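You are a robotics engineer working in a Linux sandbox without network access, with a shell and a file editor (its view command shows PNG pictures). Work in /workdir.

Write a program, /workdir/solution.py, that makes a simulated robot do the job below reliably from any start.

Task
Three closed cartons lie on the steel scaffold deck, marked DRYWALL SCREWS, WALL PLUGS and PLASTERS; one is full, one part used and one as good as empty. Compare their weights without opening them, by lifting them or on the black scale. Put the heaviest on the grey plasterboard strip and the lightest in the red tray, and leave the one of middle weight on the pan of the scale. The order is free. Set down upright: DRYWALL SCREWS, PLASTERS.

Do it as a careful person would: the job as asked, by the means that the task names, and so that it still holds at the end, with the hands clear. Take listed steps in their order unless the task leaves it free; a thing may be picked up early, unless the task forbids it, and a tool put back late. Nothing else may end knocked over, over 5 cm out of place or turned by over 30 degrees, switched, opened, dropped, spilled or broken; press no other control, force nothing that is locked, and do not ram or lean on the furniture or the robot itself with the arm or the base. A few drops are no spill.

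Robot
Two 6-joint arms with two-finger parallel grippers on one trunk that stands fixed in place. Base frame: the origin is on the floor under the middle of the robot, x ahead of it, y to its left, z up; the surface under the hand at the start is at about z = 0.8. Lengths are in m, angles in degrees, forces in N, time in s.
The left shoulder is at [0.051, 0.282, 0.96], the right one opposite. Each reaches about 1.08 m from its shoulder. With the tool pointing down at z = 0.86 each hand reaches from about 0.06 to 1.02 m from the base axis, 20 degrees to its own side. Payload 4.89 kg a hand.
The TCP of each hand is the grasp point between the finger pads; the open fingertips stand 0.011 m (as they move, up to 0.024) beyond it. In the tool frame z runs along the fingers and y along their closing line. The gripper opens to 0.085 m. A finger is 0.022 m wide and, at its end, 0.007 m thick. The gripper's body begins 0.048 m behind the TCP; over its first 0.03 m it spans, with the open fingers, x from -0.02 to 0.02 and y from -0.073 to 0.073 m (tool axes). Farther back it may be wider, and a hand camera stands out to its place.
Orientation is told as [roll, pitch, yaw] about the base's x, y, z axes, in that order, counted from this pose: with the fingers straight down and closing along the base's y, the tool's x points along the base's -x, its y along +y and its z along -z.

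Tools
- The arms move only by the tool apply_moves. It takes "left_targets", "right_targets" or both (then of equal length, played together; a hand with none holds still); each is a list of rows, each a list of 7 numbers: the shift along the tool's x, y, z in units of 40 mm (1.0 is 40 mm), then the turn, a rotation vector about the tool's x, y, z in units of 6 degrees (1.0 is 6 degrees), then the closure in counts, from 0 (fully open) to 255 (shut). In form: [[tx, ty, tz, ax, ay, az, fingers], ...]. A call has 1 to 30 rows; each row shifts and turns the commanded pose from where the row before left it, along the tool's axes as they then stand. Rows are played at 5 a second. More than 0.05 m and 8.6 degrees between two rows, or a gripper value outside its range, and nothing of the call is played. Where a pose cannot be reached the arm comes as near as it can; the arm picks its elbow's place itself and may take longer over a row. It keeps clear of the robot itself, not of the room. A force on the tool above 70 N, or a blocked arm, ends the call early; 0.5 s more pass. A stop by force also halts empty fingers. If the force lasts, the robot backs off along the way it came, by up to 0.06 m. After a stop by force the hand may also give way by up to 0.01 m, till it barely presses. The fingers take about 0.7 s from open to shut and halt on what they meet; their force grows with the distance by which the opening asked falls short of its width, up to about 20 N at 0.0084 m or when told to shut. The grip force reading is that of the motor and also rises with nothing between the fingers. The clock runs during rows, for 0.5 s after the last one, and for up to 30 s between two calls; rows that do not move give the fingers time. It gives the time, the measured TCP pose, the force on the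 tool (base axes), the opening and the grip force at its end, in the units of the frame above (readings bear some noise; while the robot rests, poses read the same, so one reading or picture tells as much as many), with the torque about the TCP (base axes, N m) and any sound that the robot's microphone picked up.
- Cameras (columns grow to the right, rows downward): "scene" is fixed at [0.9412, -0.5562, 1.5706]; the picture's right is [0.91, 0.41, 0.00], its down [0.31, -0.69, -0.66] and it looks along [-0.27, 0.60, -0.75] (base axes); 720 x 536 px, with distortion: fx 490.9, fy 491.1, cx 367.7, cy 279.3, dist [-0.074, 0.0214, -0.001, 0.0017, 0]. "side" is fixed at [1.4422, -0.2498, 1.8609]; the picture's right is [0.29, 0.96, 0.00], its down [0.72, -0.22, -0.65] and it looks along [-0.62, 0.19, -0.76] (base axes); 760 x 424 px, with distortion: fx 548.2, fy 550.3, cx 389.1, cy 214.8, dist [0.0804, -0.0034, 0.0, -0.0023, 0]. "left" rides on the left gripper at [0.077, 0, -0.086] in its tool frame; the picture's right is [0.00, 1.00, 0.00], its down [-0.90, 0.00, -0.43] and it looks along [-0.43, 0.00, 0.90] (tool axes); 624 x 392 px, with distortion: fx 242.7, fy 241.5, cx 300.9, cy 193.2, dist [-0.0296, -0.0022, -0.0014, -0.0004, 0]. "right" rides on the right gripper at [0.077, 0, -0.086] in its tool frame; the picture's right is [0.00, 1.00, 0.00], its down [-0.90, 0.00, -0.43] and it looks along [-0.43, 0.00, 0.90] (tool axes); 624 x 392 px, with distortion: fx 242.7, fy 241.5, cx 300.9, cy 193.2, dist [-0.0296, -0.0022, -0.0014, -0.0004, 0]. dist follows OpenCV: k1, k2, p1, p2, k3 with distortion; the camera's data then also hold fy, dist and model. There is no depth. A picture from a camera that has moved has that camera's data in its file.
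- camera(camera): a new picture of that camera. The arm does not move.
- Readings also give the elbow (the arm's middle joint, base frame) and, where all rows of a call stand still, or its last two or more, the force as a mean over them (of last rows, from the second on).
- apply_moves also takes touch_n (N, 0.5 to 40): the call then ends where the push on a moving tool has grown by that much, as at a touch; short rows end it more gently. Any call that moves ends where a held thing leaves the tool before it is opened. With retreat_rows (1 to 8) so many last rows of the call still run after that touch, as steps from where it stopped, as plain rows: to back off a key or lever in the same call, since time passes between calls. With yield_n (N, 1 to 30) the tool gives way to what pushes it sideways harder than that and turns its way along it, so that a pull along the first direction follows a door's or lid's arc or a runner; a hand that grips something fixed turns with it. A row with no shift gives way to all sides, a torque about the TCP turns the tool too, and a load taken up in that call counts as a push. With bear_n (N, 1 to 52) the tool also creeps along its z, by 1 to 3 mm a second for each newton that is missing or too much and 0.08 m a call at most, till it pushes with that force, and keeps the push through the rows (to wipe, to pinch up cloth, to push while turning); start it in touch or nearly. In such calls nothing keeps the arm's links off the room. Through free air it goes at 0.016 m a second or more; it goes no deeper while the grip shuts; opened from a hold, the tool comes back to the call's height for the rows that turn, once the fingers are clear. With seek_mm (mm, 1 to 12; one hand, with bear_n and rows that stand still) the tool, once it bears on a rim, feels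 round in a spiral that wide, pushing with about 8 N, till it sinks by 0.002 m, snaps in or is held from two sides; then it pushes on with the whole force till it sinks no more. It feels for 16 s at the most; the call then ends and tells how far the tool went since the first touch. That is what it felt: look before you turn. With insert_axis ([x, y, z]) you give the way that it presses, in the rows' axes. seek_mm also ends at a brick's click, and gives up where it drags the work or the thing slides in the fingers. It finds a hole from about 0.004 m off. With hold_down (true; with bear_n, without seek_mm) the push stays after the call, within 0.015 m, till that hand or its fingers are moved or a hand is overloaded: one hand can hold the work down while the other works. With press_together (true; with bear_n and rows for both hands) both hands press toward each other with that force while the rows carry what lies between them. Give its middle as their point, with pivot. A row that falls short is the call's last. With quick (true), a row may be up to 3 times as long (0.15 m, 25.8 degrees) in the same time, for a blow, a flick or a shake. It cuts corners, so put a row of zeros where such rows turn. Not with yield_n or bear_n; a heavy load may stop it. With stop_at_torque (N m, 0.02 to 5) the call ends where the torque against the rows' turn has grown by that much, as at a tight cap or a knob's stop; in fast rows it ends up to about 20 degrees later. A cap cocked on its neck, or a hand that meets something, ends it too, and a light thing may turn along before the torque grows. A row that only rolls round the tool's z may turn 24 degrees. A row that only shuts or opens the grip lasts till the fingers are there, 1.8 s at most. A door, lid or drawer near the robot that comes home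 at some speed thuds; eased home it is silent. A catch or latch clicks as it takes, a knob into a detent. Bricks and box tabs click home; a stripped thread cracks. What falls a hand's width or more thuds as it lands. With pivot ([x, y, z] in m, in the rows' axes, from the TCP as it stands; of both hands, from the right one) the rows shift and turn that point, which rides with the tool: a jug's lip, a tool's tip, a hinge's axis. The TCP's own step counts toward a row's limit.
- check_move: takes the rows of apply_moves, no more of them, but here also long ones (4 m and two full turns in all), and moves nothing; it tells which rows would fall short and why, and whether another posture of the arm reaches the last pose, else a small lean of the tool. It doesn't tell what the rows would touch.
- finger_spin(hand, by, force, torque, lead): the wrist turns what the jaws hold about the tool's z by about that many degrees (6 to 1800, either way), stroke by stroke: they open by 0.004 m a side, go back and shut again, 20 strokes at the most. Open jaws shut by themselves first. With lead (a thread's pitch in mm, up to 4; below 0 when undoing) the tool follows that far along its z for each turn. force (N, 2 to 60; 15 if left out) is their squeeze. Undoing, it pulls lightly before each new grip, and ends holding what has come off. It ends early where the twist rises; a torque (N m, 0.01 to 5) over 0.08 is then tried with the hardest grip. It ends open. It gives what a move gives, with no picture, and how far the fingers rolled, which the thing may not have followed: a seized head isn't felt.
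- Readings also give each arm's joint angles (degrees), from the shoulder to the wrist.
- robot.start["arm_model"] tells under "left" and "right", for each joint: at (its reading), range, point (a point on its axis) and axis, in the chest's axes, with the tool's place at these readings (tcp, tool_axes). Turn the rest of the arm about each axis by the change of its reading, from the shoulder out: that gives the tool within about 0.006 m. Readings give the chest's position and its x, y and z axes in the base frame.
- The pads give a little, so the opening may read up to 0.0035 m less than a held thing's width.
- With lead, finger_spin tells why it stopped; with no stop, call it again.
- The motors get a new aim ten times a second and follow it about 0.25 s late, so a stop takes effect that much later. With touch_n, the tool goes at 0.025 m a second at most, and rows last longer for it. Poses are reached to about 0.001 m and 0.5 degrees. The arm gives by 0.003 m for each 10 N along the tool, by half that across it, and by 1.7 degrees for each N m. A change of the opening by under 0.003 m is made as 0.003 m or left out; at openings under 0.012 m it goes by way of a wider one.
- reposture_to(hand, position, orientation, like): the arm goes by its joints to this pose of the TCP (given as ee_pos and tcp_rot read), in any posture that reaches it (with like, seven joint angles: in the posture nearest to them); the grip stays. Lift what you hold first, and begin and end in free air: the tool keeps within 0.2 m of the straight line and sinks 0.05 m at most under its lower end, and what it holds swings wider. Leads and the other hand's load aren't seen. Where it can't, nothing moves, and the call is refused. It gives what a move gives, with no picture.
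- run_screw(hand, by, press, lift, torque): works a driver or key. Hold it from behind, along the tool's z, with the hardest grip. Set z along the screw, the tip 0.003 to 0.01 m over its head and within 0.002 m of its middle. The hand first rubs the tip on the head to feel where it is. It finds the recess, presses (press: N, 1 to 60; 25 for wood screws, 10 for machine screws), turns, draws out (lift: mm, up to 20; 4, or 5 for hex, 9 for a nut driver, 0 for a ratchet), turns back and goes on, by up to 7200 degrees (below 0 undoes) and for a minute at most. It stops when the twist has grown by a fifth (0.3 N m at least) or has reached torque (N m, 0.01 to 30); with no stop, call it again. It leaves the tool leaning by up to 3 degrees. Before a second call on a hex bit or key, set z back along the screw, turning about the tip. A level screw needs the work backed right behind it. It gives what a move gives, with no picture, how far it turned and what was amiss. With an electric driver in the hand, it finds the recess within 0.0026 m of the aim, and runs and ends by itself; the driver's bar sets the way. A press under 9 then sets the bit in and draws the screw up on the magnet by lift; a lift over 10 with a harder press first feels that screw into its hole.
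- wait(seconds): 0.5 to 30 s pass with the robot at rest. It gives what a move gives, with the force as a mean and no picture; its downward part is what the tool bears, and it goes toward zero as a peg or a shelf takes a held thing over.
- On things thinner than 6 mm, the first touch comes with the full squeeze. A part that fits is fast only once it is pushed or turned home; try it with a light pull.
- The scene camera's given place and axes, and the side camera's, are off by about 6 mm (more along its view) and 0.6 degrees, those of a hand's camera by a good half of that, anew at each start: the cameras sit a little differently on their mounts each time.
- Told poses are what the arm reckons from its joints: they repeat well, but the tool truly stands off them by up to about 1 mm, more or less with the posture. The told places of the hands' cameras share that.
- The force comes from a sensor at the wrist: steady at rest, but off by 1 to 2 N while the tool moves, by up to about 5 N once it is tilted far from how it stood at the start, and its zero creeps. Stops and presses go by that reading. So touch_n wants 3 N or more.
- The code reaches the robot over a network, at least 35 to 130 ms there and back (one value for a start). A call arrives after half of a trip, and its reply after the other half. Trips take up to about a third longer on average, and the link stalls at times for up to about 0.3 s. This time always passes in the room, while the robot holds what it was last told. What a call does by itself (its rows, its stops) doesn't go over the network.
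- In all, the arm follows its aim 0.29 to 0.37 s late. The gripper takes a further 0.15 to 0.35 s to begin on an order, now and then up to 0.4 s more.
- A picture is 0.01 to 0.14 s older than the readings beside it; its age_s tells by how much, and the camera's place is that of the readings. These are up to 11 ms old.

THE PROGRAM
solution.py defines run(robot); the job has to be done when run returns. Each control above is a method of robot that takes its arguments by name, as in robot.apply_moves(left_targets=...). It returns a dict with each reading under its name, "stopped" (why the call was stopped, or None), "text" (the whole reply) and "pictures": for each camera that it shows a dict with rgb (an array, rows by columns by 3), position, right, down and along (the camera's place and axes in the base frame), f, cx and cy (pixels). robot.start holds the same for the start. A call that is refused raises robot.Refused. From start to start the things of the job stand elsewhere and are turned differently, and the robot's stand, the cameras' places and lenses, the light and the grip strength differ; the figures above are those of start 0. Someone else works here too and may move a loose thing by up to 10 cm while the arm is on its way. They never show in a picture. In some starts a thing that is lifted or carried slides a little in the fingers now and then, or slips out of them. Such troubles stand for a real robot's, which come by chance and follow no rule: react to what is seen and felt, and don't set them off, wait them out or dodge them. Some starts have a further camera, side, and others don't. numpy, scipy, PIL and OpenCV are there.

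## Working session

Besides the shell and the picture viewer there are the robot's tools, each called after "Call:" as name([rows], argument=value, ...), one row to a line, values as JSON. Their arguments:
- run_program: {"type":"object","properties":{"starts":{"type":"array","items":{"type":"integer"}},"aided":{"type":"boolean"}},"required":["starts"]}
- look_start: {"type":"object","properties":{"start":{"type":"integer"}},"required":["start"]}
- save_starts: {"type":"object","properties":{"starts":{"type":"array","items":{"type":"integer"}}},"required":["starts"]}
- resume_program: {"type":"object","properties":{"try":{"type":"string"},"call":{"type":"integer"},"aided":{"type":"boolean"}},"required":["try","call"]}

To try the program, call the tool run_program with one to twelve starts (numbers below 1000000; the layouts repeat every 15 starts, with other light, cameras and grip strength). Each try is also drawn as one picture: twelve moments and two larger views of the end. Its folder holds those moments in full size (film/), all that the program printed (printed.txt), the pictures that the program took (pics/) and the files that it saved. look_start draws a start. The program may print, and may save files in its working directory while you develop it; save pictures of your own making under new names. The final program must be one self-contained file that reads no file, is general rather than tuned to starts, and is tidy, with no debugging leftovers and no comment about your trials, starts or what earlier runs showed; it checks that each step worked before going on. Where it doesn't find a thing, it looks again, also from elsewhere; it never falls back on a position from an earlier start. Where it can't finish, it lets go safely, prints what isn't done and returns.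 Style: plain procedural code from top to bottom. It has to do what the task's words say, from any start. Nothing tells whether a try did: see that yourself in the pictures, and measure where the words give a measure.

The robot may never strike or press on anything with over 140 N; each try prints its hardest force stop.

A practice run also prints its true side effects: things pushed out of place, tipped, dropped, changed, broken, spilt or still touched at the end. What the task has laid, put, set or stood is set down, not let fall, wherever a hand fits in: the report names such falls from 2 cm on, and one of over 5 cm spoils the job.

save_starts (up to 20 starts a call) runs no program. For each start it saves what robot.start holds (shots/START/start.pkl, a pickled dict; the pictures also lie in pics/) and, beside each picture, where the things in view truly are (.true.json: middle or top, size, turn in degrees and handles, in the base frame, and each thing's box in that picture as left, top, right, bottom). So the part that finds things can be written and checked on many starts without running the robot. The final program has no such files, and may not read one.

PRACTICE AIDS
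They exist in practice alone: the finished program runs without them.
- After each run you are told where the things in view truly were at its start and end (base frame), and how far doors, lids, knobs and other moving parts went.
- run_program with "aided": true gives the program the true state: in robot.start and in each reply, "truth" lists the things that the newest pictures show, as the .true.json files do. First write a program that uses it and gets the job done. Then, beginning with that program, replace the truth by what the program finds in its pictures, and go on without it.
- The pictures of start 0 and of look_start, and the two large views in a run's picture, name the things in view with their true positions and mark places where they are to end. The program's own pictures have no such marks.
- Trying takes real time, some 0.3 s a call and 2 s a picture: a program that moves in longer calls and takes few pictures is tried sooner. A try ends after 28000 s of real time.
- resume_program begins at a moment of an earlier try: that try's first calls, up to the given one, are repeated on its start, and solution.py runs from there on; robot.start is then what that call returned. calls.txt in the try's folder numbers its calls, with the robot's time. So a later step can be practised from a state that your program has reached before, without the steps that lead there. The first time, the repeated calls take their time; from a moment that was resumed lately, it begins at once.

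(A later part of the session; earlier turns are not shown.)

```bash
cd /workdir; sed -n 660,1000p dev/main.py; cat dev/wrap.py; cat dev/mk.sh; cat dev/tr.sh; cat dev/t5.py
```

```text
    return np.min([distance_to(other, pose, points).min(-1) for other, pose in S.things.items() if other != name], 0)


def gripper_room(S, name, tools, opening):
    points = placed(tools, np.vstack(gripper_shape(opening)))
    return np.minimum(room_around(S, name, points), points[..., 2].min(-1) - DECK + 0.003)


def crowding(room):
    return np.where(room < LEAST_ROOM, np.inf, 250 * np.maximum(0.008 - room, 0))


def usable(S, name, hand, cartons, grasps):
    """Whether the hand can hold the carton so, both where it rests and lifted clear."""
    tools = cartons @ grasps
    lift = clear_height(S, name) + half_height(name, cartons) - cartons[..., 2, 3]
    return within_reach(hand, tools) & within_reach(hand, at_height(tools, tools[..., 2, 3] + np.maximum(lift, 0.03)))


def grasp_options(S, name):
    """Every way to take the carton where it is, cheapest first. A grasp is the tool's pose in the carton's frame."""
    carton, size, options = S.things[name], SIZE[name], []
    top = np.abs(carton[2, :3]).argmax()
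    up = np.eye(3)[top] * np.sign(carton[2, top])
    steepest = 45 if is_tipped(carton) else 30
    lean, along, depth = lattice(range(-steepest, steepest + 1, 15), np.arange(-2, 3) * 0.008, (0.03, 0.022, 0.014)).T
    for axis, sign in product(range(3), (1, -1)):
        if axis == top or size[axis] > max(FULL_OPENING - 0.008, np.delete(size, top).min()):
            continue
        closing = sign * np.eye(3)[axis]
        ahead = np.cross(closing, up)
        opening = min(size[axis] + 0.014, FULL_OPENING)
        grasps = pose_of(np.column_stack([ahead, closing, up]) @ turn('y', lean) @ TOOL_DOWN,
                         np.outer(along, ahead) + np.outer(size[top] / 2 - depth, up))
        tools = carton @ grasps
        costs = (np.abs(lean) / 15 + 50 * np.abs(along) + 50 * (0.03 - depth)
                 + np.abs(angles_of(tools)[:, 2]) / 400 + crowding(gripper_room(S, name, tools, opening))
                 + sum(2 * alike(tools, tool, 0.006, 10) for tool in S.failed_grasps))
        costs[distance_to(name, np.eye(4), placed(grasps, gripper_shape(opening)[1])).min(1) < 0.008] = np.inf
        for hand in SIDE:
            for k in np.flatnonzero(np.isfinite(costs) & usable(S, name, hand, carton, grasps)):
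                options.append(SimpleNamespace(name=name, hand=hand, grasp=grasps[k], width=size[axis], opening=opening,
                                               cost=costs[k] + 0.2 * (hand != S.last_hand)))
    return sorted(options, key=lambda option: option.cost)


def free_goals(S, name, poses, costs, wanted_room):
    """Those resting poses that keep clear of the other things, with a cost for being close to them."""
    points = placed(poses, carton_shape(name))
    floors = points[..., 2].min(1, keepdims=True)
    points[..., 2] = np.maximum(points[..., 2], floors + 0.012)
    room = room_around(S, name, points)
    keep = room > 0.006
    return poses[keep], (costs + 100 * np.maximum(wanted_room - room, 0))[keep]


def middle_of(S, place):
    return at_height(S.things[place] @ pose_of(position=(0, PAN_OFFSET * (place == SCALE), 0)), floor_of(place))


def goals_on(S, name, place):
    """Upright poses on a place, squared with it and near its middle."""
    yaws, along = lattice((0, 180) if place == STRIP else (0, 90, 180, 270),
                          np.linspace(-0.8, 0.8, 9) * TOLERANCE[place][0]).T
    poses = middle_of(S, place) @ pose_of(turn('z', yaws), np.outer(along, (1, 0, 0)) + SIZE[name] * (0, 0, 0.5))
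    return free_goals(S, name, poses, 60 * np.abs(along), 0)


def goals_on_deck(S, name, attitudes):
    """Poses on the bare deck, within the span of the things first seen on it and in reach of both arms."""
    spots = lattice(*(np.arange(low, high, 0.02) for low, high in zip(S.span.min(0), S.span.max(0))), [DECK + 0.14])
    spots = spots[[cv2.pointPolygonTest(S.span, (x, y), True) > -0.02 for x, y, _ in spots]]
    spots = spots[np.all([within_reach(hand, tool_pose(spots)) for hand in SIDE], 0)]
    turned = np.concatenate([turn('z', np.arange(0, 360, 30)) @ attitude for attitude in attitudes])
    poses = pose_of(turned[:, None], spots).reshape(-1, 4, 4)
    poses = at_height(poses, DECK + half_height(name, poses))
    poses, costs = free_goals(S, name, poses, np.zeros(len(poses)), 0)
    cartons = [distance_to(other, pose, placed(poses, carton_shape(name))).min(1)
               for other, pose in S.things.items() if other != name and other in CARTONS]
    return poses, costs + 100 * np.maximum(0.04 - np.min(cartons + [np.ones(len(poses))], 0), 0)


def best_goal(S, option, start, goals):
    """The cheapest of the goals to which this grasp can bring the carton, as (cost, pose)."""
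    poses, costs = goals
    keep = usable(S, option.name, option.hand, poses, option.grasp) if len(poses) else []
    if not np.any(keep):
        return np.inf, None
    poses, tools = poses[keep], poses[keep] @ option.grasp
    costs = (costs[keep] + np.abs(angles_of(tools) - angles_of(start @ option.grasp)).sum(1) / 300
             + np.linalg.norm(poses[:, :3, 3] - start[:3, 3], axis=1))
    few = np.argsort(costs)[:40]
    costs = costs[few] + crowding(gripper_room(S, option.name, tools[few], option.opening))
    return costs.min(), poses[few[costs.argmin()]]


def plan(S, name, goals, place=None):
    """The cheapest grasp and goal for moving a carton, or None. Passing over other cartons costs extra."""
    best, start = None, S.things[name]
    for option in grasp_options(S, name):
        if best and option.cost >= best.cost:
            break
        cost, goal = best_goal(S, option, start, goals)
        if option.cost + cost < (best.cost if best else np.inf):
            best = SimpleNamespace(**{**vars(option), 'cost': option.cost + cost, 'goal': goal, 'place': place})
    if best:
        way = np.linspace(start[:3, 3], best.goal[:3, 3], 12)
        best.cost += sum(2 * (distance_to(other, pose, way).min() < SIZE[name][0] / 2)
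                         for other, pose in S.things.items() if other in CARTONS and other != name)
    return best


def stands_in(S, name, place):
    if name not in S.things or place not in S.things or name in S.unsettled:
        return False
    local = np.linalg.inv(middle_of(S, place)) @ S.things[name]
    offset = local[:3, 3] - SIZE[name] * (0, 0, 0.5)
    return local[2, 2] > 0.99 and np.all(np.abs(offset) < (*TOLERANCE[place], 0.01))


def destinations(S):
    return dict(zip(sorted(S.weights, key=S.weights.get, reverse=True), PLACES)) if len(S.weights) == 3 else {}


def next_job(S):
    """What to move next: weigh, else deliver, else bring a carton into better reach or out of the way."""
    known = [name for name in CARTONS if name in S.things]
    if len(S.weights) < 3:
        pending = [name for name in known if name not in S.weights]
        jobs = [plan(S, name, (S.things[name][None], np.zeros(1))) for name in pending if name not in S.unsettled]
    else:
        wanted = {name: place for name, place in destinations(S).items() if name in known and place in S.things}
        pending = [name for name, place in wanted.items() if not stands_in(S, name, place)]
        jobs = [plan(S, name, goals_on(S, name, wanted[name]), wanted[name]) for name in pending]
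    if any(jobs) or not pending:
        return min(filter(None, jobs), key=lambda job: job.cost, default=None)
    gaps = {name: min(distance_to(other, S.things[other], placed(S.things[name], carton_shape(name))).min()
                      for other in pending) for name in known}
    for name in pending + sorted((n for n in known if n not in pending and gaps[n] < 0.05), key=gaps.get):
        on_end = [turn('y', 90), turn('y', -90)] if is_tipped(S.things[name]) else []
        for attitudes in filter(len, ([np.eye(3)], on_end, [laid_flat(S.things[name])[0][:3, :3]])):
            job = plan(S, name, goals_on_deck(S, name, attitudes))
            if job:
                return job
    return None


# ---------------------------------------------------------------- handling a carton

def approach(S, job):
    """Brings the open fingers just over the carton and measures it twice. True if the planned grasp still suits."""
    hand, name = job.hand, job.name
    go_to_station(S, 'left' if hand == 'right' else 'right', PARKED)
    S.opening[hand], S.last_hand = FULL_OPENING, hand
    for close in (False, True):
        expected = S.things[name]
        tool = expected @ job.grasp
        if close:
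            S.opening[hand] = job.opening
            top = expected[2, 3] + half_height(name, expected)
            arrived = move(S, hand, backed_off(tool, top + 0.032 - tool[2, 3]), 0.02, touch=6)
        else:
            arrived = travel(S, hand, shifted(tool, (0, 0, 0.07)))
        if not arrived or not (look_closely(S, hand, name) or is_tipped(expected)):
            survey(S)
            return False
        if not alike(S.things[name], expected, *((0.005, 4) if close else (0.012, 8))):
            return False
    return gripper_room(S, name, S.things[name] @ job.grasp, job.opening) > LEAST_ROOM - 0.001


def backed_off(tool, by):
    """The pose that much higher along the faces that the fingers close on."""
    way = (0, 0, 1) - tool[2, 1] * tool[:3, 1]
    return shifted(tool, by * way / way[2])


def pick_up(S, job):
    """Takes the carton, as gently as its weight allows, and weighs it if that is still to do. True if it is held."""
    hand, name = job.hand, job.name
    tool = S.things[name] @ job.grasp
    move(S, hand, backed_off(tool, tool_of(S.now, hand)[2, 3] - tool[2, 3]), 0.01)
    move(S, hand, tool, 0.005, touch=5)
    if not alike(tool_of(S.now, hand), tool, 0.005, 3):
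        S.failed_grasps.append(tool)
        return False
    empty = load_on(S, hand)
    set_jaws(S, hand, job.width - GENTLE_SQUEEZE)
    if not holding(S, hand) or abs(S.now[hand + '_width'] - job.width) > 0.005:
        S.failed_grasps.append(tool)
        return False
    S.held = job
    weight = S.weights.get(name)
    if weight is None:
        move_up(S, hand, 0.005, 0.005)
        weight = load_on(S, hand) - empty
    if weight > 2:
        force, squeeze = S.now[hand + '_grasp_force'], S.now[hand + '_width'] - S.opening[hand]
        further = np.clip(0.001 + squeeze * (FIRM_GRIP / max(force, 1) - 1), 0.003, 0.009)
        set_jaws(S, hand, S.opening[hand] - further)
    if name not in S.weights:
        # Both readings follow a move downward, so that the sensor's lag is the same in them.
        lifted = move_up(S, hand, 0.026, 0.01) and move_up(S, hand, -0.005, 0.005)
        weight = load_on(S, hand) - empty
        if lifted and holding(S, hand):
            S.weights[name] = weight
            print(f'{name} weighs {max(weight, 0):.1f} N')
    return holding(S, hand)


def lower(S, hand, height):
    """Lowers the held carton until it rests, expecting that at this TCP height. Gives how much higher it was."""
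    for goal, step in ((height + 0.01, 0.005), (height - 0.03, 0.002)):
        tool = tool_of(S.now, hand)
        if tool[2, 3] > goal + 0.002 and not move(S, hand, at_height(tool, goal), step, touch=3.5):
            break
    return tool_of(S.now, hand)[2, 3] - height


def let_go(S, hand, opening):
    set_jaws(S, hand, opening)
    S.held = None
    tool = tool_of(S.now, hand)
    move(S, hand, backed_off(tool, 0.065), 0.02)


def put_down(S, job):
    """Carries the held carton to its goal and rests it there. True if it rests at the height expected."""
    hand, name, goal = job.hand, job.name, job.goal
    origin = S.things[name]
    if alike(goal, origin, 0.02, 10):
        goal = origin
    for attempt in range(5):
        target = goal @ job.grasp
        if goal is not origin or attempt:
            travel(S, hand, target)
        if not holding(S, hand):
            return False
        if job.place and update_places(S, views_of(S, take_pictures(S, [*S.fixed_cameras, hand])), [job.place]):
            cost, goal = best_goal(S, job, origin, goals_on(S, name, job.place))
        else:
            error = lower(S, hand, target[2, 3])
            if error < 0.012 or goal is origin or not holding(S, hand):
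                return abs(error) < 0.012 and holding(S, hand)
            cost = np.inf
        if cost == np.inf or attempt == 3:
            goal, job.place = origin, None
    return False


def do_job(S, job):
    if not approach(S, job):
        return
    done = pick_up(S, job) and put_down(S, job)
    if S.held:
        S.unsettled.add(job.name)
    if done:
        S.unsettled.discard(job.name)
        S.things[job.name] = laid_flat(tool_of(S.now, job.hand) @ np.linalg.inv(job.grasp))[0]
    let_go(S, job.hand, job.opening)
    if not (done and (look_closely(S, job.hand, job.name) or is_tipped(S.things[job.name]))):
        survey(S)


def run(robot):
    S = SimpleNamespace(robot=robot, now=robot.start, things={}, weights={}, mounts={}, held=None, last_hand='right',
                        unsettled=set(), failed_grasps=[], opening=dict.fromkeys(SIDE, FULL_OPENING),
                        fixed_cameras=[camera for camera in robot.start['pictures'] if camera not in SIDE])
    try:
        survey(S)
        middles = [pose[:2, 3] for pose in S.things.values()] or [WORK_MIDDLE[:2]]
        S.span = cv2.convexHull(np.float32(middles))[:, 0]
        for _ in range(MOST_JOBS):
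            job = next_job(S)
            if job is None:
                survey(S)
                job = next_job(S)
            if job is None:
                break
            do_job(S, job)
    except (robot.Refused, RuntimeError) as trouble:
        print('Stopped early:', trouble)
        if S.held:
            lower(S, S.held.hand, DECK)
            let_go(S, S.held.hand, S.held.opening)

    for name in [*CARTONS, *PLACES]:
        place = destinations(S).get(name)
        if name not in S.things:
            print(f'Not done: {name} was not found')
        elif name in CARTONS and place is None:
            print(f'Not done: {name} is not sorted, as not all cartons were weighed')
        elif name in CARTONS:
            print(f'{name} stands on the {place}' if stands_in(S, name, place) else f'Not done: {name} is not on the {place}')


# ---- development wrapper
import pickle, time as _time
_NAME={SCREWS:'drywall screw box',PLUGS:'wall plug box',PLASTERS:'plaster box',STRIP:'plasterboard strip',SCALE:'bench scale',TRAY:'reject tray'}
_F=open('trace.txt','w'); _print=print
def print(*a):
    _print(*a,file=_F,flush=True)
    if str(a[0]).startswith(('Not','Stopped')): _print(*a)
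_T={}; _S=[None]; _LOG=[]; _N=[0]
def _note(r,what):
    for t in r.get('truth',[]) or []:
        for n,k in _NAME.items():
            if t['name']==k:
                old=_T.get(n); S=_S[0]
                if old and not (S and S.held and S.held.name==n) and (np.linalg.norm(np.subtract(old['centre'],t['centre']))>.004 or abs((old['yaw']-t['yaw']+180)%360-180)>3):
                    print('   !! moved',n,old['centre'],old['yaw'],'->',t['centre'],t['yaw'],t['tilt'],what)
                _T[n]=t
class _Proxy:
    def __init__(s,robot): s._r=robot; s.start=robot.start; s.Refused=robot.Refused; _LOG.append(('start',{},robot.start)); _note(robot.start,'start')
    def __getattr__(s,k):
        def f(**kw):
            r=getattr(s._r,k)(**kw); _LOG.append((k,kw,r)); _N[0]+=1; _note(r,k)
            if k!='camera':
                S=_S[0]; h='left' if 'left_targets' in kw else 'right' if 'right_targets' in kw else S.last_hand; ex=''
                if S and S.held and S.held.name in _T:
                    t=_T[S.held.name]; tool=tool_of(r,S.held.hand); c=tool@np.linalg.inv(S.held.grasp)
                    ex='held %s tilt %s'%(np.round(1000*tool[:3,:3].T@(np.array(t['centre'])-c[:3,3])),t['tilt'])
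                import sys; fr=sys._getframe(1); names=[]
                while fr and len(names)<3: names.append(fr.f_code.co_name); fr=fr.f_back
                print(' ',_N[0],r['time_s'],h[0],'<'.join(n for n in names if n[0]!='_'),r[h+'_ee_pos'],r[h+'_tcp_rot'],'F',r[h+'_ft_force'],'w',r[h+'_width'],r[h+'_grasp_force'],ex,(r['stopped'] or '')[:70],[l[:150] for l in r['text'].split('\n') if ':' not in l or 'sound' in l or 'short' in l or 'reach' in l] or '')
            return r
        return f
def _err(S,names):
    out=[]
    for n in names:
        if n not in S.things: out.append(n[:6]+' MISSING')
        elif n in _T:
            p=S.things[n]; t=_T[n]; per=180 if n in (STRIP,TRAY) else 360
            out.append('%s %s y%.1f t%.0f/%s'%(n[:6],np.round(1000*(p[:3,3]-t['centre']),1),(np.degrees(np.arctan2(p[1,0],p[0,0]))-t['yaw']+per/2)%per-per/2,np.degrees(np.arccos(np.clip(p[2,2],-1,1))),t['tilt']))
        else: out.append('%s at %s up %s'%(n[:6],np.round(S.things[n][:3,3],3),np.round(S.things[n][2,:3],2)))
    return ' | '.join(out)
def _wrap(name,after):
    f=globals()[name]
    def _g(S,*a,**k):
        _S[0]=S; t0=_time.process_time(); r=f(S,*a,**k); m=after(S,r,*a)
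        if m: print(name.upper(),m,'%.1fs'%(_time.process_time()-t0))
        return r
    globals()[name]=_g
_wrap('survey',lambda S,r:_err(S,SIZE))
_wrap('look_closely',lambda S,r,h,n:'%s %s'%(r,_err(S,[n]+[c for c in CARTONS if c!=n])))
_wrap('update_places',lambda S,r,v,names:'%s %s'%(r,_err(S,names)) if len(names)==1 else '')
_wrap('next_job',lambda S,j:'None' if j is None else '%s %s -> %s goal %s tool %s cost %.2f grasp %s room %.4f'%(j.name,j.hand,j.place,np.round(j.goal[:3,3],3),np.round(angles_of(j.goal@j.grasp)),j.cost,np.round(j.grasp[:3,3],3),gripper_room(S,j.name,S.things[j.name]@j.grasp,j.opening)))
_wrap('lower',lambda S,r,*a:'%.4f'%r)
_wrap('approach',lambda S,r,*a:'' if r else 'False')
_wrap('pick_up',lambda S,r,*a:'' if r else 'False')
_wrap('put_down',lambda S,r,*a:'' if r else 'False')
_run=run
def run(robot):
    try: _run(_Proxy(robot))
    finally:
        if type(robot).__name__!='Replay':
            for k,kw,r in _LOG:
                for p in r.get('pictures',{}).values(): p['rgb']=cv2.imencode('.png',np.asarray(p['rgb']))[1]
            pickle.dump([(k,kw,dict(r)) for k,kw,r in _LOG],open('log.pkl','wb'))
#!/bin/bash
cd /workdir/dev; if [ "$1" = final ]; then cp main.py ../solution.py; else cat main.py wrap.py $2 > ../solution.py; fi; python3 -m py_compile ../solution.py; rm -rf ../__pycache__
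#!/bin/bash
# short digest of runs
for d in "$@"; do echo "== $d"; grep -E "!!|weighs|NEXT|False|stopped in|Not|Stopped|MISSING|\['" $d/trace.txt | grep -v "UPDATE_PLACES False" | grep -v "move<lower" | grep -v "NEXT_JOB None" | sed 's/ grasp .*room/ room/; s/DRYWALL //; s/NEXT_JOB //; s/plasterboard //' | cut -c1-200; done
from common import *
import main as M, time
from main import *
NAME={SCREWS:'drywall screw box',PLUGS:'wall plug box',PLASTERS:'plaster box',STRIP:'plasterboard strip',SCALE:'bench scale',TRAY:'reject tray'}
np.set_printoptions(precision=3,suppress=True)
for n in range(15):
    T=truth(n); things={}
    for k,v in NAME.items():
        t=T[v]; things[k]=pose_of(Rz(t['yaw']),[*t['centre'][:2],DECK+SIZE[k][2]/2])
    S=SimpleNamespace(things=things,weights={},held=None,last_hand='right',unsettled=set(),failed_grasps=[])
    S.span=cv2.convexHull(np.float32([p[:2,3] for p in things.values()]))[:,0]
    print('layout',n); t0=time.time()
    for i in range(12):
        j=next_job(S)
        if j is None: break
        a=angles_of(S.things[j.name]@j.grasp); b=angles_of(j.goal@j.grasp)
        mv=np.linalg.norm(j.goal-S.things[j.name])>1e-6
        print('   %-6s %-5s %-6s'%(j.name[:6],j.hand,(j.place or ('SPOT' if mv else 'weigh'))[:6]),'cost %.1f room %.0f along %.0f depth %.0f lean %.0f yaw %.0f->%.0f'%(j.cost,1000*gripper_room(S,j.name,S.things[j.name]@j.grasp,j.opening),1000*j.grasp[0,3],1000*(SIZE[j.name][2]/2-j.grasp[2,3]),a[1],a[2],b[2]),(np.linalg.inv(middle_of(S,j.place))@j.goal)[:2,3] if j.place else j.goal[:2,3] if mv else '') if (mv or j.cost>.5) else None
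        S.weights[j.name]={SCREWS:10,PLUGS:5,PLASTERS:0}[j.name]; S.things[j.name]=j.goal; S.last_hand=j.hand
    print('   done',[bool(stands_in(S,c,p)) for c,p in destinations(S).items()],'%.1fs'%(time.time()-t0))
```

```bash
cd /workdir; cat runs/007_start39/trace.txt | cut -c1-230 | head -150
```

```text
  1 2.7 r move<travel<go_to_station [0.7801, -0.22, 1.1193] [0.0, 0.1, 0.0] F [0.1, -0.2, -0.1] w 0.0853 0.0   
  3 5.4 l move<travel<go_to_station [0.7804, 0.2195, 1.1197] [0.0, 0.0, -0.1] F [0.2, -0.2, -0.4] w 0.0853 0.0   
  5 7.7 r move<travel<go_to_station [0.5599, -0.2201, 1.1508] [0.0, 0.0, 0.0] F [0.3, -0.3, -0.4] w 0.0853 0.2   
  7 9.9 l move<travel<go_to_station [0.5598, 0.2207, 1.1499] [0.0, 0.0, 0.0] F [1.2, -0.6, -0.3] w 0.0853 0.1   
SURVEY DRYWAL [1.3 0.2 0. ] y0.2 t0/0 | WALL P [-1.1  0.   0. ] y0.0 t0/0 | PLASTE [ 1.1 -1.   0. ] y0.0 t0/0 | plaste [-0.6 -1.2 -2. ] y1.3 t0/1 | scale [ 2.  -0.3  0. ] y0.1 t0/0 | red tr [ 0.6 -0.8  0. ] y0.4 t0/0 16.7s
NEXT_JOB DRYWALL SCREWS right -> None goal [ 0.567 -0.026  0.84 ] tool [ 0.  0. 16.] cost 0.04 grasp [0.   0.   0.01] room 0.0344 0.0s
  11 29.2 l move<travel<go_to_station [0.5593, 0.4597, 1.0602] [0.0, 0.0, 0.0] F [-1.0, -0.4, 0.4] w 0.0853 0.0   
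   !! moved DRYWALL SCREWS [0.566, -0.026, 0.84] -164.0 -> [0.639, 0.024, 0.84] -164.0 0 apply_moves
  12 31.9 r move<travel<approach [0.566, -0.0257, 0.9286] [0.1, 0.0, 16.2] F [0.4, -0.3, 0.3] w 0.0853 0.1   
   !! moved DRYWALL SCREWS [0.639, 0.024, 0.84] -164.0 -> [0.643, 0.027, 0.84] -164.0 0 camera
LOOK_CLOSELY True DRYWAL [-1.  -1.2  0. ] y-0.4 t0/0 | WALL P [-2.7  0.8  0. ] y0.1 t0/0 | PLASTE [ 1.1 -1.   0. ] y0.0 t0/0 0.5s
APPROACH False 0.5s
NEXT_JOB DRYWALL SCREWS right -> None goal [0.642 0.026 0.84 ] tool [ 0.  0. 16.] cost 0.04 grasp [0.   0.   0.01] room 0.0344 0.0s
  14 34.3 r move<travel<approach [0.6424, 0.0255, 0.9285] [0.1, 0.1, 15.6] F [-0.3, -0.2, 0.1] w 0.0853 0.0   
LOOK_CLOSELY True DRYWAL [-0.9 -0.5  0. ] y-0.3 t0/0 | WALL P [-2.3  1.6  0. ] y0.1 t0/0 | PLASTE [ 1.1 -1.   0. ] y0.0 t0/0 0.7s
  16 36.6 r move<approach [0.6424, 0.0264, 0.9117] [0.1, 0.0, 15.6] F [-0.1, 0.1, 0.6] w 0.0853 0.0   
LOOK_CLOSELY True DRYWAL [-0.4 -0.2  0. ] y-0.3 t0/0 | WALL P [-2.3  1.6  0. ] y0.1 t0/0 | PLASTE [ 1.1 -1.   0. ] y0.0 t0/0 0.6s
  18 38.8 r move<pick_up [0.6429, 0.0271, 0.9121] [-0.3, -0.3, 16.1] F [0.3, 0.2, 0.0] w 0.0853 0.1   
  19 42.6 r move<pick_up [0.6424, 0.0267, 0.8494] [0.1, 0.1, 15.6] F [0.2, -0.2, 0.4] w 0.0853 0.1   
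  20 43.9 r load_on<pick_up [0.6424, 0.0268, 0.8495] [0.1, 0.1, 15.6] F [0.1, -0.2, 0.3] w 0.0853 0.2   
  21 45.2 r set_jaws<pick_up [0.6424, 0.0268, 0.8496] [0.1, 0.1, 15.7] F [0.7, 0.4, 0.5] w 0.0745 12.2   
  22 46.8 r move<move_up<pick_up [0.6424, 0.0266, 0.851] [0.1, 0.1, 15.6] F [0.2, -0.3, -10.8] w 0.0745 10.5 held [-0. -1. -0.] tilt 0  
  23 48.2 r load_on<pick_up [0.6425, 0.0267, 0.8512] [0.1, 0.1, 15.6] F [0.0, -0.3, -10.8] w 0.0745 11.0 held [-1.  0. -1.] tilt 0  
  24 49.4 r set_jaws<pick_up [0.6426, 0.0266, 0.8507] [0.1, 0.1, 15.6] F [0.1, -0.4, -10.6] w 0.0734 30.8 held [-1.  0. -0.] tilt 0  
  25 51.2 r move<move_up<pick_up [0.6429, 0.0266, 0.8806] [0.1, 0.1, 15.6] F [0.2, 0.0, -11.0] w 0.0734 31.5 held [ 0. -1.  1.] tilt 0  
  26 52.9 r move<move_up<pick_up [0.6421, 0.0272, 0.8758] [0.1, 0.1, 15.6] F [0.2, 0.1, -10.4] w 0.0734 31.3 held [-1. -0. -0.] tilt 0  
  27 54.2 r load_on<pick_up [0.6422, 0.0272, 0.8754] [0.1, 0.1, 15.6] F [-0.1, 0.3, -10.3] w 0.0734 30.7 held [-1. -0.  0.] tilt 0  
DRYWALL SCREWS weighs 11.0 N
  28 56.3 r move<lower [0.6427, 0.0271, 0.8601] [0.1, 0.1, 15.6] F [0.2, -0.3, -10.8] w 0.0734 30.9 held [-0. -0.  0.] tilt 0  
  29 58.6 r move<lower [0.6428, 0.0269, 0.85] [0.1, 0.1, 15.6] F [0.4, -0.3, -8.9] w 0.0734 31.0 held [-0.  0. -0.] tilt 0 stopped in row 9 (right hand): the force on the tool changed by as muc 
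LOWER 0.0000 0.0s
  30 59.8 r set_jaws<let_go<do_job [0.6428, 0.0269, 0.8502] [0.1, 0.1, 15.6] F [0.3, -0.3, 0.1] w 0.0853 0.1 held [-0.  0.  0.] tilt 0  
  31 61.9 r move<let_go<do_job [0.6426, 0.0268, 0.9151] [0.1, 0.1, 15.6] F [0.0, 0.1, -0.4] w 0.0853 0.1   
LOOK_CLOSELY True DRYWAL [-0.4 -0.3  0. ] y-0.4 t0/0 | WALL P [-2.3  1.6  0. ] y0.1 t0/0 | PLASTE [ 1.1 -1.   0. ] y0.0 t0/0 0.7s
NEXT_JOB WALL PLUGS right -> None goal [ 0.654 -0.184  0.83 ] tool [ 0.  0. 80.] cost 0.20 grasp [0. 0. 0.] room 0.0144 0.0s
  33 64.1 r move<travel<approach [0.6422, 0.0265, 0.929] [0.1, 0.1, 15.6] F [0.4, -0.2, -0.5] w 0.0853 0.1   
  34 67.1 r move<travel<approach [0.6535, -0.1839, 0.9294] [0.2, -0.1, 79.7] F [0.2, 0.0, 0.1] w 0.0853 0.1   
LOOK_CLOSELY True WALL P [-0.8 -2.2  0. ] y-0.2 t0/0 | DRYWAL [-0.4 -0.3  0. ] y-0.4 t0/0 | PLASTE [ 1.1 -1.   0. ] y0.0 t0/0 0.3s
  36 69.8 r move<approach [0.6554, -0.1885, 0.8913] [-0.2, 0.2, 80.2] F [0.4, -0.1, 0.1] w 0.0853 0.1   
LOOK_CLOSELY True WALL P [-0.7 -2.3  0. ] y-0.2 t0/0 | DRYWAL [-0.4 -0.3  0. ] y-0.4 t0/0 | PLASTE [ 1.1 -1.   0. ] y0.0 t0/0 0.2s
  38 71.6 r move<pick_up [0.6555, -0.1884, 0.8914] [0.3, 0.0, 79.7] F [0.3, 0.0, 0.5] w 0.0853 0.1   
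  39 75.4 r move<pick_up [0.6554, -0.1886, 0.8305] [-0.1, 0.2, 79.7] F [0.0, 0.1, 0.6] w 0.0853 0.1   
  40 76.8 r load_on<pick_up [0.6554, -0.1886, 0.8306] [-0.2, 0.2, 79.7] F [-0.1, 0.2, 0.0] w 0.0853 0.1   
  41 78.0 r set_jaws<pick_up [0.6553, -0.1885, 0.8307] [-0.1, 0.2, 79.7] F [-1.1, 0.3, 0.7] w 0.0745 8.4   
  42 79.6 r move<move_up<pick_up [0.6556, -0.1885, 0.8339] [-0.1, 0.2, 79.7] F [0.2, 0.0, -4.8] w 0.0745 8.4 held [-3.  0.  1.] tilt 0  
  43 81.0 r load_on<pick_up [0.6556, -0.1885, 0.8339] [-0.1, 0.2, 79.7] F [0.4, 0.1, -5.0] w 0.0745 8.0 held [-3.  0.  1.] tilt 0  
  44 82.2 r set_jaws<pick_up [0.6556, -0.1885, 0.8344] [-0.1, 0.3, 79.7] F [0.2, -0.1, -5.2] w 0.0734 38.1 held [-3.  0.  1.] tilt 0  
  45 84.1 r move<move_up<pick_up [0.6554, -0.1886, 0.8617] [-0.1, 0.3, 79.7] F [0.2, -0.2, -5.5] w 0.0734 37.5 held [-3. -0.  1.] tilt 0  
  46 85.7 r move<move_up<pick_up [0.6556, -0.1888, 0.8566] [-0.1, 0.3, 79.7] F [-0.5, 0.3, -4.5] w 0.0734 37.6 held [-3.  0.  1.] tilt 0  
  47 87.0 r load_on<pick_up [0.6556, -0.1888, 0.8566] [-0.1, 0.3, 79.7] F [0.0, 0.0, -4.7] w 0.0734 37.5 held [-3.  0.  1.] tilt 0  
WALL PLUGS weighs 4.9 N
  48 89.1 r move<lower [0.6556, -0.1886, 0.8403] [-0.1, 0.3, 79.7] F [0.5, -0.4, -4.7] w 0.0734 37.0 held [-3.  0.  1.] tilt 0  
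  49 91.3 r move<lower [0.6558, -0.1889, 0.8313] [-0.1, 0.3, 79.7] F [0.7, 0.4, -4.4] w 0.0734 37.1 held [-3.  0.  1.] tilt 0 stopped in row 8 (right hand): the force on the tool changed by as muc 
LOWER 0.0013 0.0s
  50 92.5 r set_jaws<let_go<do_job [0.6559, -0.1889, 0.8314] [-0.1, 0.3, 79.7] F [0.4, 0.1, 0.2] w 0.0847 0.0 held [-3. -1.  1.] tilt 0  
  51 94.6 r move<let_go<do_job [0.6553, -0.1888, 0.8963] [-0.1, 0.3, 79.7] F [0.2, -0.2, -1.0] w 0.0847 0.0   
LOOK_CLOSELY True WALL P [-1.2 -2.6  0. ] y-0.3 t0/0 | DRYWAL [-0.4 -0.3  0. ] y-0.4 t0/0 | PLASTE [ 1.1 -1.   0. ] y0.0 t0/0 0.2s
NEXT_JOB PLASTERS left -> None goal [0.791 0.2   0.83 ] tool [  0.   0. -31.] cost 0.28 grasp [0. 0. 0.] room 0.0104 0.0s
  53 96.5 r move<travel<go_to_station [0.6553, -0.1887, 0.9233] [-0.1, 0.3, 79.7] F [0.3, 0.2, -0.5] w 0.0847 0.1   
  54 100.0 r move<travel<go_to_station [0.5594, -0.4609, 1.0591] [0.2, -0.2, 0.1] F [0.0, 0.2, -0.8] w 0.0847 0.1   
  55 103.0 l move<travel<approach [0.7908, 0.1997, 0.9235] [-0.1, 0.0, -30.9] F [-0.4, -0.2, 0.1] w 0.0853 0.1   
LOOK_CLOSELY True PLASTE [ 0.9 -1.3  0. ] y-0.1 t0/0 | DRYWAL [-0.4 -0.3  0. ] y-0.4 t0/0 | WALL P [-1.2 -2.6  0. ] y-0.3 t0/0 0.3s
  57 105.6 l move<approach [0.7907, 0.1996, 0.8923] [-0.1, 0.1, -31.4] F [0.3, 0.3, 0.0] w 0.0544 0.1   
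LOOK_CLOSELY True PLASTE [ 1.  -1.1  0. ] y-0.2 t0/0 | DRYWAL [-0.4 -0.3  0. ] y-0.4 t0/0 | WALL P [-1.2 -2.6  0. ] y-0.3 t0/0 0.3s
  59 107.4 l move<pick_up [0.7914, 0.2005, 0.8923] [0.4, 0.0, -30.9] F [0.7, 0.8, 0.7] w 0.0544 0.1   
  60 111.2 l move<pick_up [0.7908, 0.1995, 0.8297] [-0.1, 0.1, -31.4] F [0.6, -0.3, -0.1] w 0.0544 0.1   
  61 112.6 l load_on<pick_up [0.7907, 0.1995, 0.8298] [-0.1, 0.1, -31.4] F [0.4, -0.2, -0.1] w 0.0544 0.0   
  62 114.4 l set_jaws<pick_up [0.7907, 0.1995, 0.8301] [-0.2, 0.1, -31.4] F [0.2, -0.1, 0.4] w 0.0405 15.5   
  63 116.0 l move<move_up<pick_up [0.7903, 0.1991, 0.8349] [-0.1, 0.1, -31.4] F [0.6, -0.8, -0.6] w 0.0405 15.7 held [ 2.  0. -0.] tilt 0  
  64 117.4 l load_on<pick_up [0.7903, 0.1991, 0.8349] [-0.1, 0.1, -31.4] F [0.5, -0.7, -0.3] w 0.0405 15.6 held [ 2.  0. -0.] tilt 0  
  65 119.2 l move<move_up<pick_up [0.7908, 0.1992, 0.8609] [-0.1, 0.1, -31.4] F [0.1, 0.4, -0.8] w 0.0405 15.1 held [ 1.  0. -0.] tilt 0  
  66 120.9 l move<move_up<pick_up [0.7912, 0.1992, 0.8562] [-0.1, 0.1, -31.4] F [0.1, 0.6, -0.1] w 0.0405 15.9 held [1. 0. 0.] tilt 0  
  67 122.2 l load_on<pick_up [0.7912, 0.1992, 0.8561] [-0.1, 0.1, -31.4] F [0.1, 0.5, -0.1] w 0.0405 15.5 held [1. 0. 0.] tilt 0  
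PLASTERS weighs 0.0 N
  68 124.2 l move<lower [0.7907, 0.1993, 0.8398] [-0.1, 0.1, -31.4] F [0.5, 0.2, -0.4] w 0.0405 15.5 held [ 1.  0. -0.] tilt 0  
  69 126.5 l move<lower [0.791, 0.1995, 0.8304] [-0.2, 0.1, -31.4] F [0.5, -0.7, 0.1] w 0.0405 15.5 held [2. 1. 0.] tilt 0 stopped in row 9 (left hand): the force on the tool changed by as much 
LOWER 0.0004 0.0s
  70 127.7 l set_jaws<let_go<do_job [0.7909, 0.1995, 0.8304] [-0.1, 0.1, -31.4] F [0.4, -0.6, 0.2] w 0.0541 0.1 held [ 1. -0.  0.] tilt 0  
  71 129.8 l move<let_go<do_job [0.7908, 0.1995, 0.8953] [-0.2, 0.1, -31.4] F [0.4, 0.1, -0.6] w 0.0541 0.0   
LOOK_CLOSELY True PLASTE [ 0.8 -0.7  0. ] y-0.7 t0/0 | DRYWAL [-0.4 -0.3  0. ] y-0.4 t0/0 | WALL P [-1.2 -2.6  0. ] y-0.3 t0/0 0.3s
NEXT_JOB DRYWALL SCREWS left -> plasterboard strip goal [ 0.822 -0.023  0.856] tool [ 0.  0. 59.] cost 0.37 grasp [0.   0.   0.01] room 0.0344 0.1s
  73 131.8 l move<travel<approach [0.7906, 0.1995, 0.9286] [-0.2, 0.1, -31.4] F [0.3, 0.0, -0.4] w 0.0853 0.0   
  74 134.5 l move<travel<approach [0.6432, 0.0263, 0.9286] [-0.1, -0.1, 15.6] F [-0.1, 0.3, -0.1] w 0.0853 0.1   
LOOK_CLOSELY True DRYWAL [ 1.5 -0.   0. ] y-0.4 t0/0 | WALL P [-0.5 -0.   0. ] y0.1 t0/0 | PLASTE [ 0.8 -0.7  0. ] y-0.7 t0/0 0.3s
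  76 136.5 l move<approach [0.6445, 0.0279, 0.9122] [-0.1, -0.1, 15.6] F [0.0, 0.1, -0.2] w 0.0853 0.1   
LOOK_CLOSELY True DRYWAL [ 1.6 -0.1  0. ] y-0.3 t0/0 | WALL P [-0.5 -0.   0. ] y0.1 t0/0 | PLASTE [ 0.8 -0.7  0. ] y-0.7 t0/0 0.5s
  78 138.5 l move<pick_up [0.6446, 0.0265, 0.9123] [-0.1, -0.1, 15.6] F [0.2, 0.5, 0.0] w 0.0853 0.0   
  79 142.5 l move<pick_up [0.6448, 0.0266, 0.8498] [0.2, 0.2, 16.1] F [0.1, -0.3, -0.5] w 0.0853 0.0   
  80 143.8 l load_on<pick_up [0.6449, 0.0265, 0.8497] [0.4, 0.2, 16.1] F [-0.2, -0.2, -0.4] w 0.0853 0.1   
  81 145.1 l set_jaws<pick_up [0.6449, 0.0266, 0.8498] [0.4, 0.2, 16.0] F [-0.4, 0.3, 0.0] w 0.0745 10.4   
  82 146.3 l set_jaws<pick_up [0.6448, 0.0267, 0.8501] [0.4, 0.2, 16.0] F [-1.7, 1.7, -0.7] w 0.0734 38.7 held [2. 1. 0.] tilt 0  
  83 148.0 l move<travel<put_down [0.6447, 0.0268, 0.9401] [0.4, 0.2, 16.0] F [0.6, 0.2, -0.8] w 0.0643 0.1 held [ 1.  6. 90.] tilt 0 stopped in row 7 (left hand): the held thing left the tool; the comman 
PUT_DOWN False 0.0s
  84 149.1 l set_jaws<let_go<do_job [0.6447, 0.0268, 0.9405] [0.3, 0.2, 16.0] F [0.4, 0.3, -0.5] w 0.0853 0.1 held [ 1.  6. 91.] tilt 0  
  85 151.1 l move<let_go<do_job [0.6453, 0.0264, 1.0053] [0.3, 0.2, 16.0] F [0.3, 0.1, -0.8] w 0.0853 0.1   
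  86 153.5 l move<travel<go_to_station [0.7791, 0.2201, 1.1202] [-0.2, -0.2, 0.0] F [-0.1, 0.5, -0.7] w 0.0853 0.0   
  88 156.4 r move<travel<go_to_station [0.7792, -0.2192, 1.1196] [-0.1, 0.0, 0.1] F [-0.2, -0.2, 0.0] w 0.0847 0.0   
  90 158.7 l move<travel<go_to_station [0.5607, 0.2204, 1.1506] [0.1, 0.2, 0.1] F [0.3, 0.2, 0.2] w 0.0853 0.1   
  92 161.0 r move<travel<go_to_station [0.5599, -0.2201, 1.1501] [-0.1, 0.0, 0.1] F [0.3, -0.1, 0.2] w 0.0847 0.0   
SURVEY DRYWAL [-0.2 -1.1  0. ] y-0.4 t0/0 | WALL P [-1.3 -0.1  0. ] y-0.2 t0/0 | PLASTE [ 1.1 -0.6  0. ] y-0.5 t0/0 | plaste [-0.6 -1.2 -2. ] y1.3 t0/1 | scale [ 2.  -0.3  0. ] y0.1 t0/0 | red tr [ 0.6 -0.8  0. ] y0.4 t0/0 24.5s
NEXT_JOB DRYWALL SCREWS left -> plasterboard strip goal [ 0.822 -0.023  0.856] tool [ 0.  0. 59.] cost 0.37 grasp [0.   0.   0.01] room 0.0344 0.1s
  96 187.7 r move<travel<go_to_station [0.5592, -0.4604, 1.0588] [-0.1, 0.0, 0.1] F [0.0, 0.1, -0.1] w 0.0847 0.0   
  97 190.3 l move<travel<approach [0.6413, 0.0319, 0.929] [0.1, -0.1, 19.5] F [0.3, -0.2, 0.4] w 0.0853 0.0   
LOOK_CLOSELY True DRYWAL [-6.5 -7.6 -9.7] y-1.4 t16/0 | WALL P [-0.4  1.   0. ] y0.1 t0/0 | PLASTE [ 1.1 -0.6  0. ] y-0.5 t0/0 0.3s
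APPROACH False 0.3s
NEXT_JOB DRYWALL SCREWS left -> plasterboard strip goal [ 0.822 -0.023  0.856] tool [ 0.  0. 59.] cost 0.45 grasp [0.   0.   0.01] room 0.0162 0.1s
  99 192.2 l move<travel<approach [0.6411, 0.0323, 0.9462] [0.1, -0.1, 19.5] F [-0.4, -0.3, -0.8] w 0.0853 0.2   
  100 194.2 l move<travel<approach [0.6365, 0.0267, 0.9464] [-6.8, 15.0, 18.6] F [0.0, -0.2, 0.3] w 0.0853 0.0   
LOOK_CLOSELY True DRYWAL [1.9 0.2 0. ] y0.0 t0/0 | WALL P [0.1 1.  0. ] y-0.1 t0/0 | PLASTE [ 1.1 -0.6  0. ] y-0.5 t0/0 0.3s
APPROACH False 0.3s
NEXT_JOB DRYWALL SCREWS left -> plasterboard strip goal [ 0.822 -0.023  0.856] tool [ 0.  0. 59.] cost 0.37 grasp [0.   0.   0.01] room 0.0344 0.1s
  102 196.7 l move<travel<approach [0.6431, 0.0331, 0.937] [0.1, 0.2, 20.0] F [-0.4, -0.8, 0.2] w 0.0853 0.1   
LOOK_CLOSELY False DRYWAL [1.9 0.2 0. ] y0.0 t0/0 | WALL P [-0.5  0.5  0. ] y0.0 t0/0 | PLASTE [ 1.1 -0.6  0. ] y-0.5 t0/0 0.3s
  104 199.7 l move<travel<go_to_station [0.7789, 0.2207, 1.1199] [-0.4, -0.2, 0.0] F [-0.3, -0.4, -0.2] w 0.0853 0.1   
  106 202.6 r move<travel<go_to_station [0.7809, -0.2209, 1.1209] [0.1, -0.1, 0.1] F [0.1, -0.2, -0.2] w 0.0847 0.0   
  108 204.9 l move<travel<go_to_station [0.56, 0.219, 1.1502] [0.3, -0.1, 0.0] F [0.1, 0.2, -0.8] w 0.0853 0.1   
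  110 207.2 r move<travel<go_to_station [0.5603, -0.2193, 1.151] [0.1, 0.2, -0.5] F [0.2, 0.1, -0.1] w 0.0847 0.1   
SURVEY DRYWAL [-0.1 -1.5  0. ] y-0.4 t0/0 | WALL P [-1.2 -0.4  0. ] y-0.1 t0/0 | PLASTE [ 1.1 -0.6  0. ] y-0.5 t0/0 | plaste [-0.6 -1.2 -2. ] y1.3 t0/1 | scale [ 2.  -0.3  0. ] y0.1 t0/0 | red tr [ 0.6 -0.8  0. ] y0.4 t0/0 26.4s
APPROACH False 26.8s
NEXT_JOB DRYWALL SCREWS left -> plasterboard strip goal [ 0.822 -0.023  0.856] tool [ 0.  0. 59.] cost 0.37 grasp [0.   0.   0.01] room 0.0344 0.1s
  114 235.9 r move<travel<go_to_station [0.5607, -0.4598, 1.0604] [0.0, -0.1, 0.1] F [0.1, 0.6, -0.4] w 0.0847 0.1   
  115 238.6 l move<travel<approach [0.6406, 0.0322, 0.9285] [0.3, 0.1, 19.8] F [-0.2, 0.8, 0.0] w 0.0853 0.0   
LOOK_CLOSELY True DRYWAL [-6.6 -7.5 -9.7] y-1.4 t17/0 | WALL P [-0.5  0.3  0. ] y0.0 t0/0 | PLASTE [ 1.1 -0.6  0. ] y-0.5 t0/0 0.4s
APPROACH False 0.4s
NEXT_JOB DRYWALL SCREWS left -> plasterboard strip goal [ 0.822 -0.023  0.856] tool [ 0.  0. 59.] cost 0.45 grasp [0.   0.   0.01] room 0.0161 0.1s
  117 240.5 l move<travel<approach [0.6406, 0.0323, 0.9471] [0.3, 0.1, 19.8] F [0.6, -0.4, -1.0] w 0.0853 0.1   
  118 242.5 l move<travel<approach [0.6364, 0.0272, 0.9474] [-7.0, 15.1, 18.3] F [0.4, -0.1, 0.1] w 0.0853 0.1   
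LOOK_CLOSELY True DRYWAL [ 1.8 -0.   0. ] y0.1 t0/0 | WALL P [-0.1  0.7  0. ] y-0.1 t0/0 | PLASTE [ 1.1 -0.6  0. ] y-0.5 t0/0 0.4s
APPROACH False 0.4s
NEXT_JOB DRYWALL SCREWS left -> plasterboard strip goal [ 0.822 -0.023  0.856] tool [ 0.  0. 59.] cost 0.37 grasp [0.   0.   0.01] room 0.0344 0.1s
  120 245.1 l move<travel<approach [0.6426, 0.033, 0.9371] [0.1, 0.1, 20.3] F [0.0, -0.6, -0.1] w 0.0853 0.1   
LOOK_CLOSELY False DRYWAL [ 1.8 -0.   0. ] y0.1 t0/0 | WALL P [-0.7  0.8  0. ] y0.0 t0/0 | PLASTE [ 1.1 -0.6  0. ] y-0.5 t0/0 0.4s
  122 248.1 l move<travel<go_to_station [0.78, 0.2211, 1.1187] [-0.5, 0.0, -0.2] F [0.2, -0.4, 0.0] w 0.0853 0.0   
  124 251.0 r move<travel<go_to_station [0.78, -0.2195, 1.1192] [0.0, -0.1, 0.1] F [0.2, 0.0, 0.0] w 0.0847 0.0   
  126 253.3 l move<travel<go_to_station [0.5604, 0.219, 1.1502] [0.3, 0.0, 0.3] F [0.3, -0.2, 0.2] w 0.0853 0.0   
  128 255.6 r move<travel<go_to_station [0.5602, -0.2201, 1.1505] [0.0, -0.1, 0.0] F [0.4, 0.2, -0.2] w 0.0847 0.1   
SURVEY DRYWAL [ 0.  -1.4  0. ] y-0.4 t0/0 | WALL P [-1.1 -0.5  0. ] y-0.1 t0/0 | PLASTE [ 1.  -0.6  0. ] y-0.5 t0/0 | plaste [-0.6 -1.2 -2. ] y1.3 t0/1 | scale [ 2.  -0.3  0. ] y0.1 t0/0 | red tr [ 0.6 -0.8  0. ] y0.4 t0/0 23.9s
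APPROACH False 24.3s
NEXT_JOB DRYWALL SCREWS left -> plasterboard strip goal [ 0.822 -0.023  0.856] tool [ 0.  0. 59.] cost 0.37 grasp [0.   0.   0.01] room 0.0344 0.1s
  132 282.1 r move<travel<go_to_station [0.5598, -0.4607, 1.06] [-0.1, 0.3, 0.1] F [-0.2, 0.7, 0.0] w 0.0847 0.1   
  133 284.7 l move<travel<approach [0.6406, 0.0311, 0.9286] [0.1, 0.0, 19.4] F [0.2, 0.0, 0.4] w 0.0853 0.0   
LOOK_CLOSELY True DRYWAL [ -6.8  -7.8 -10.1] y-1.4 t17/0 | WALL P [-0.7  1.3  0. ] y0.0 t0/0 | PLASTE [ 1.  -0.6  0. ] y-0.5 t0/0 0.4s
APPROACH False 0.4s
NEXT_JOB DRYWALL SCREWS left -> plasterboard strip goal [ 0.822 -0.023  0.856] tool [ 0.  0. 59.] cost 0.45 grasp [0.   0.   0.01] room 0.0159 0.1s
  135 286.6 l move<travel<approach [0.6405, 0.0313, 0.9461] [0.1, 0.0, 19.4] F [0.2, -0.1, -0.4] w 0.0853 0.1   
  136 288.7 l move<travel<approach [0.6366, 0.0274, 0.9469] [-7.0, 15.3, 18.5] F [0.6, 0.1, 0.4] w 0.0853 0.2   
LOOK_CLOSELY True DRYWAL [1.6 0.1 0. ] y0.1 t0/0 | WALL P [-0.1  0.9  0. ] y-0.1 t0/0 | PLASTE [ 1.  -0.6  0. ] y-0.5 t0/0 0.4s
APPROACH False 0.4s
NEXT_JOB DRYWALL SCREWS left -> plasterboard strip goal [ 0.822 -0.023  0.856] tool [ 0.  0. 59.] cost 0.37 grasp [0.   0.   0.01] room 0.0344 0.1s
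  138 291.2 l move<travel<approach [0.6421, 0.033, 0.9368] [0.1, 0.0, 20.0] F [0.4, -0.5, 0.1] w 0.0853 0.0   
```

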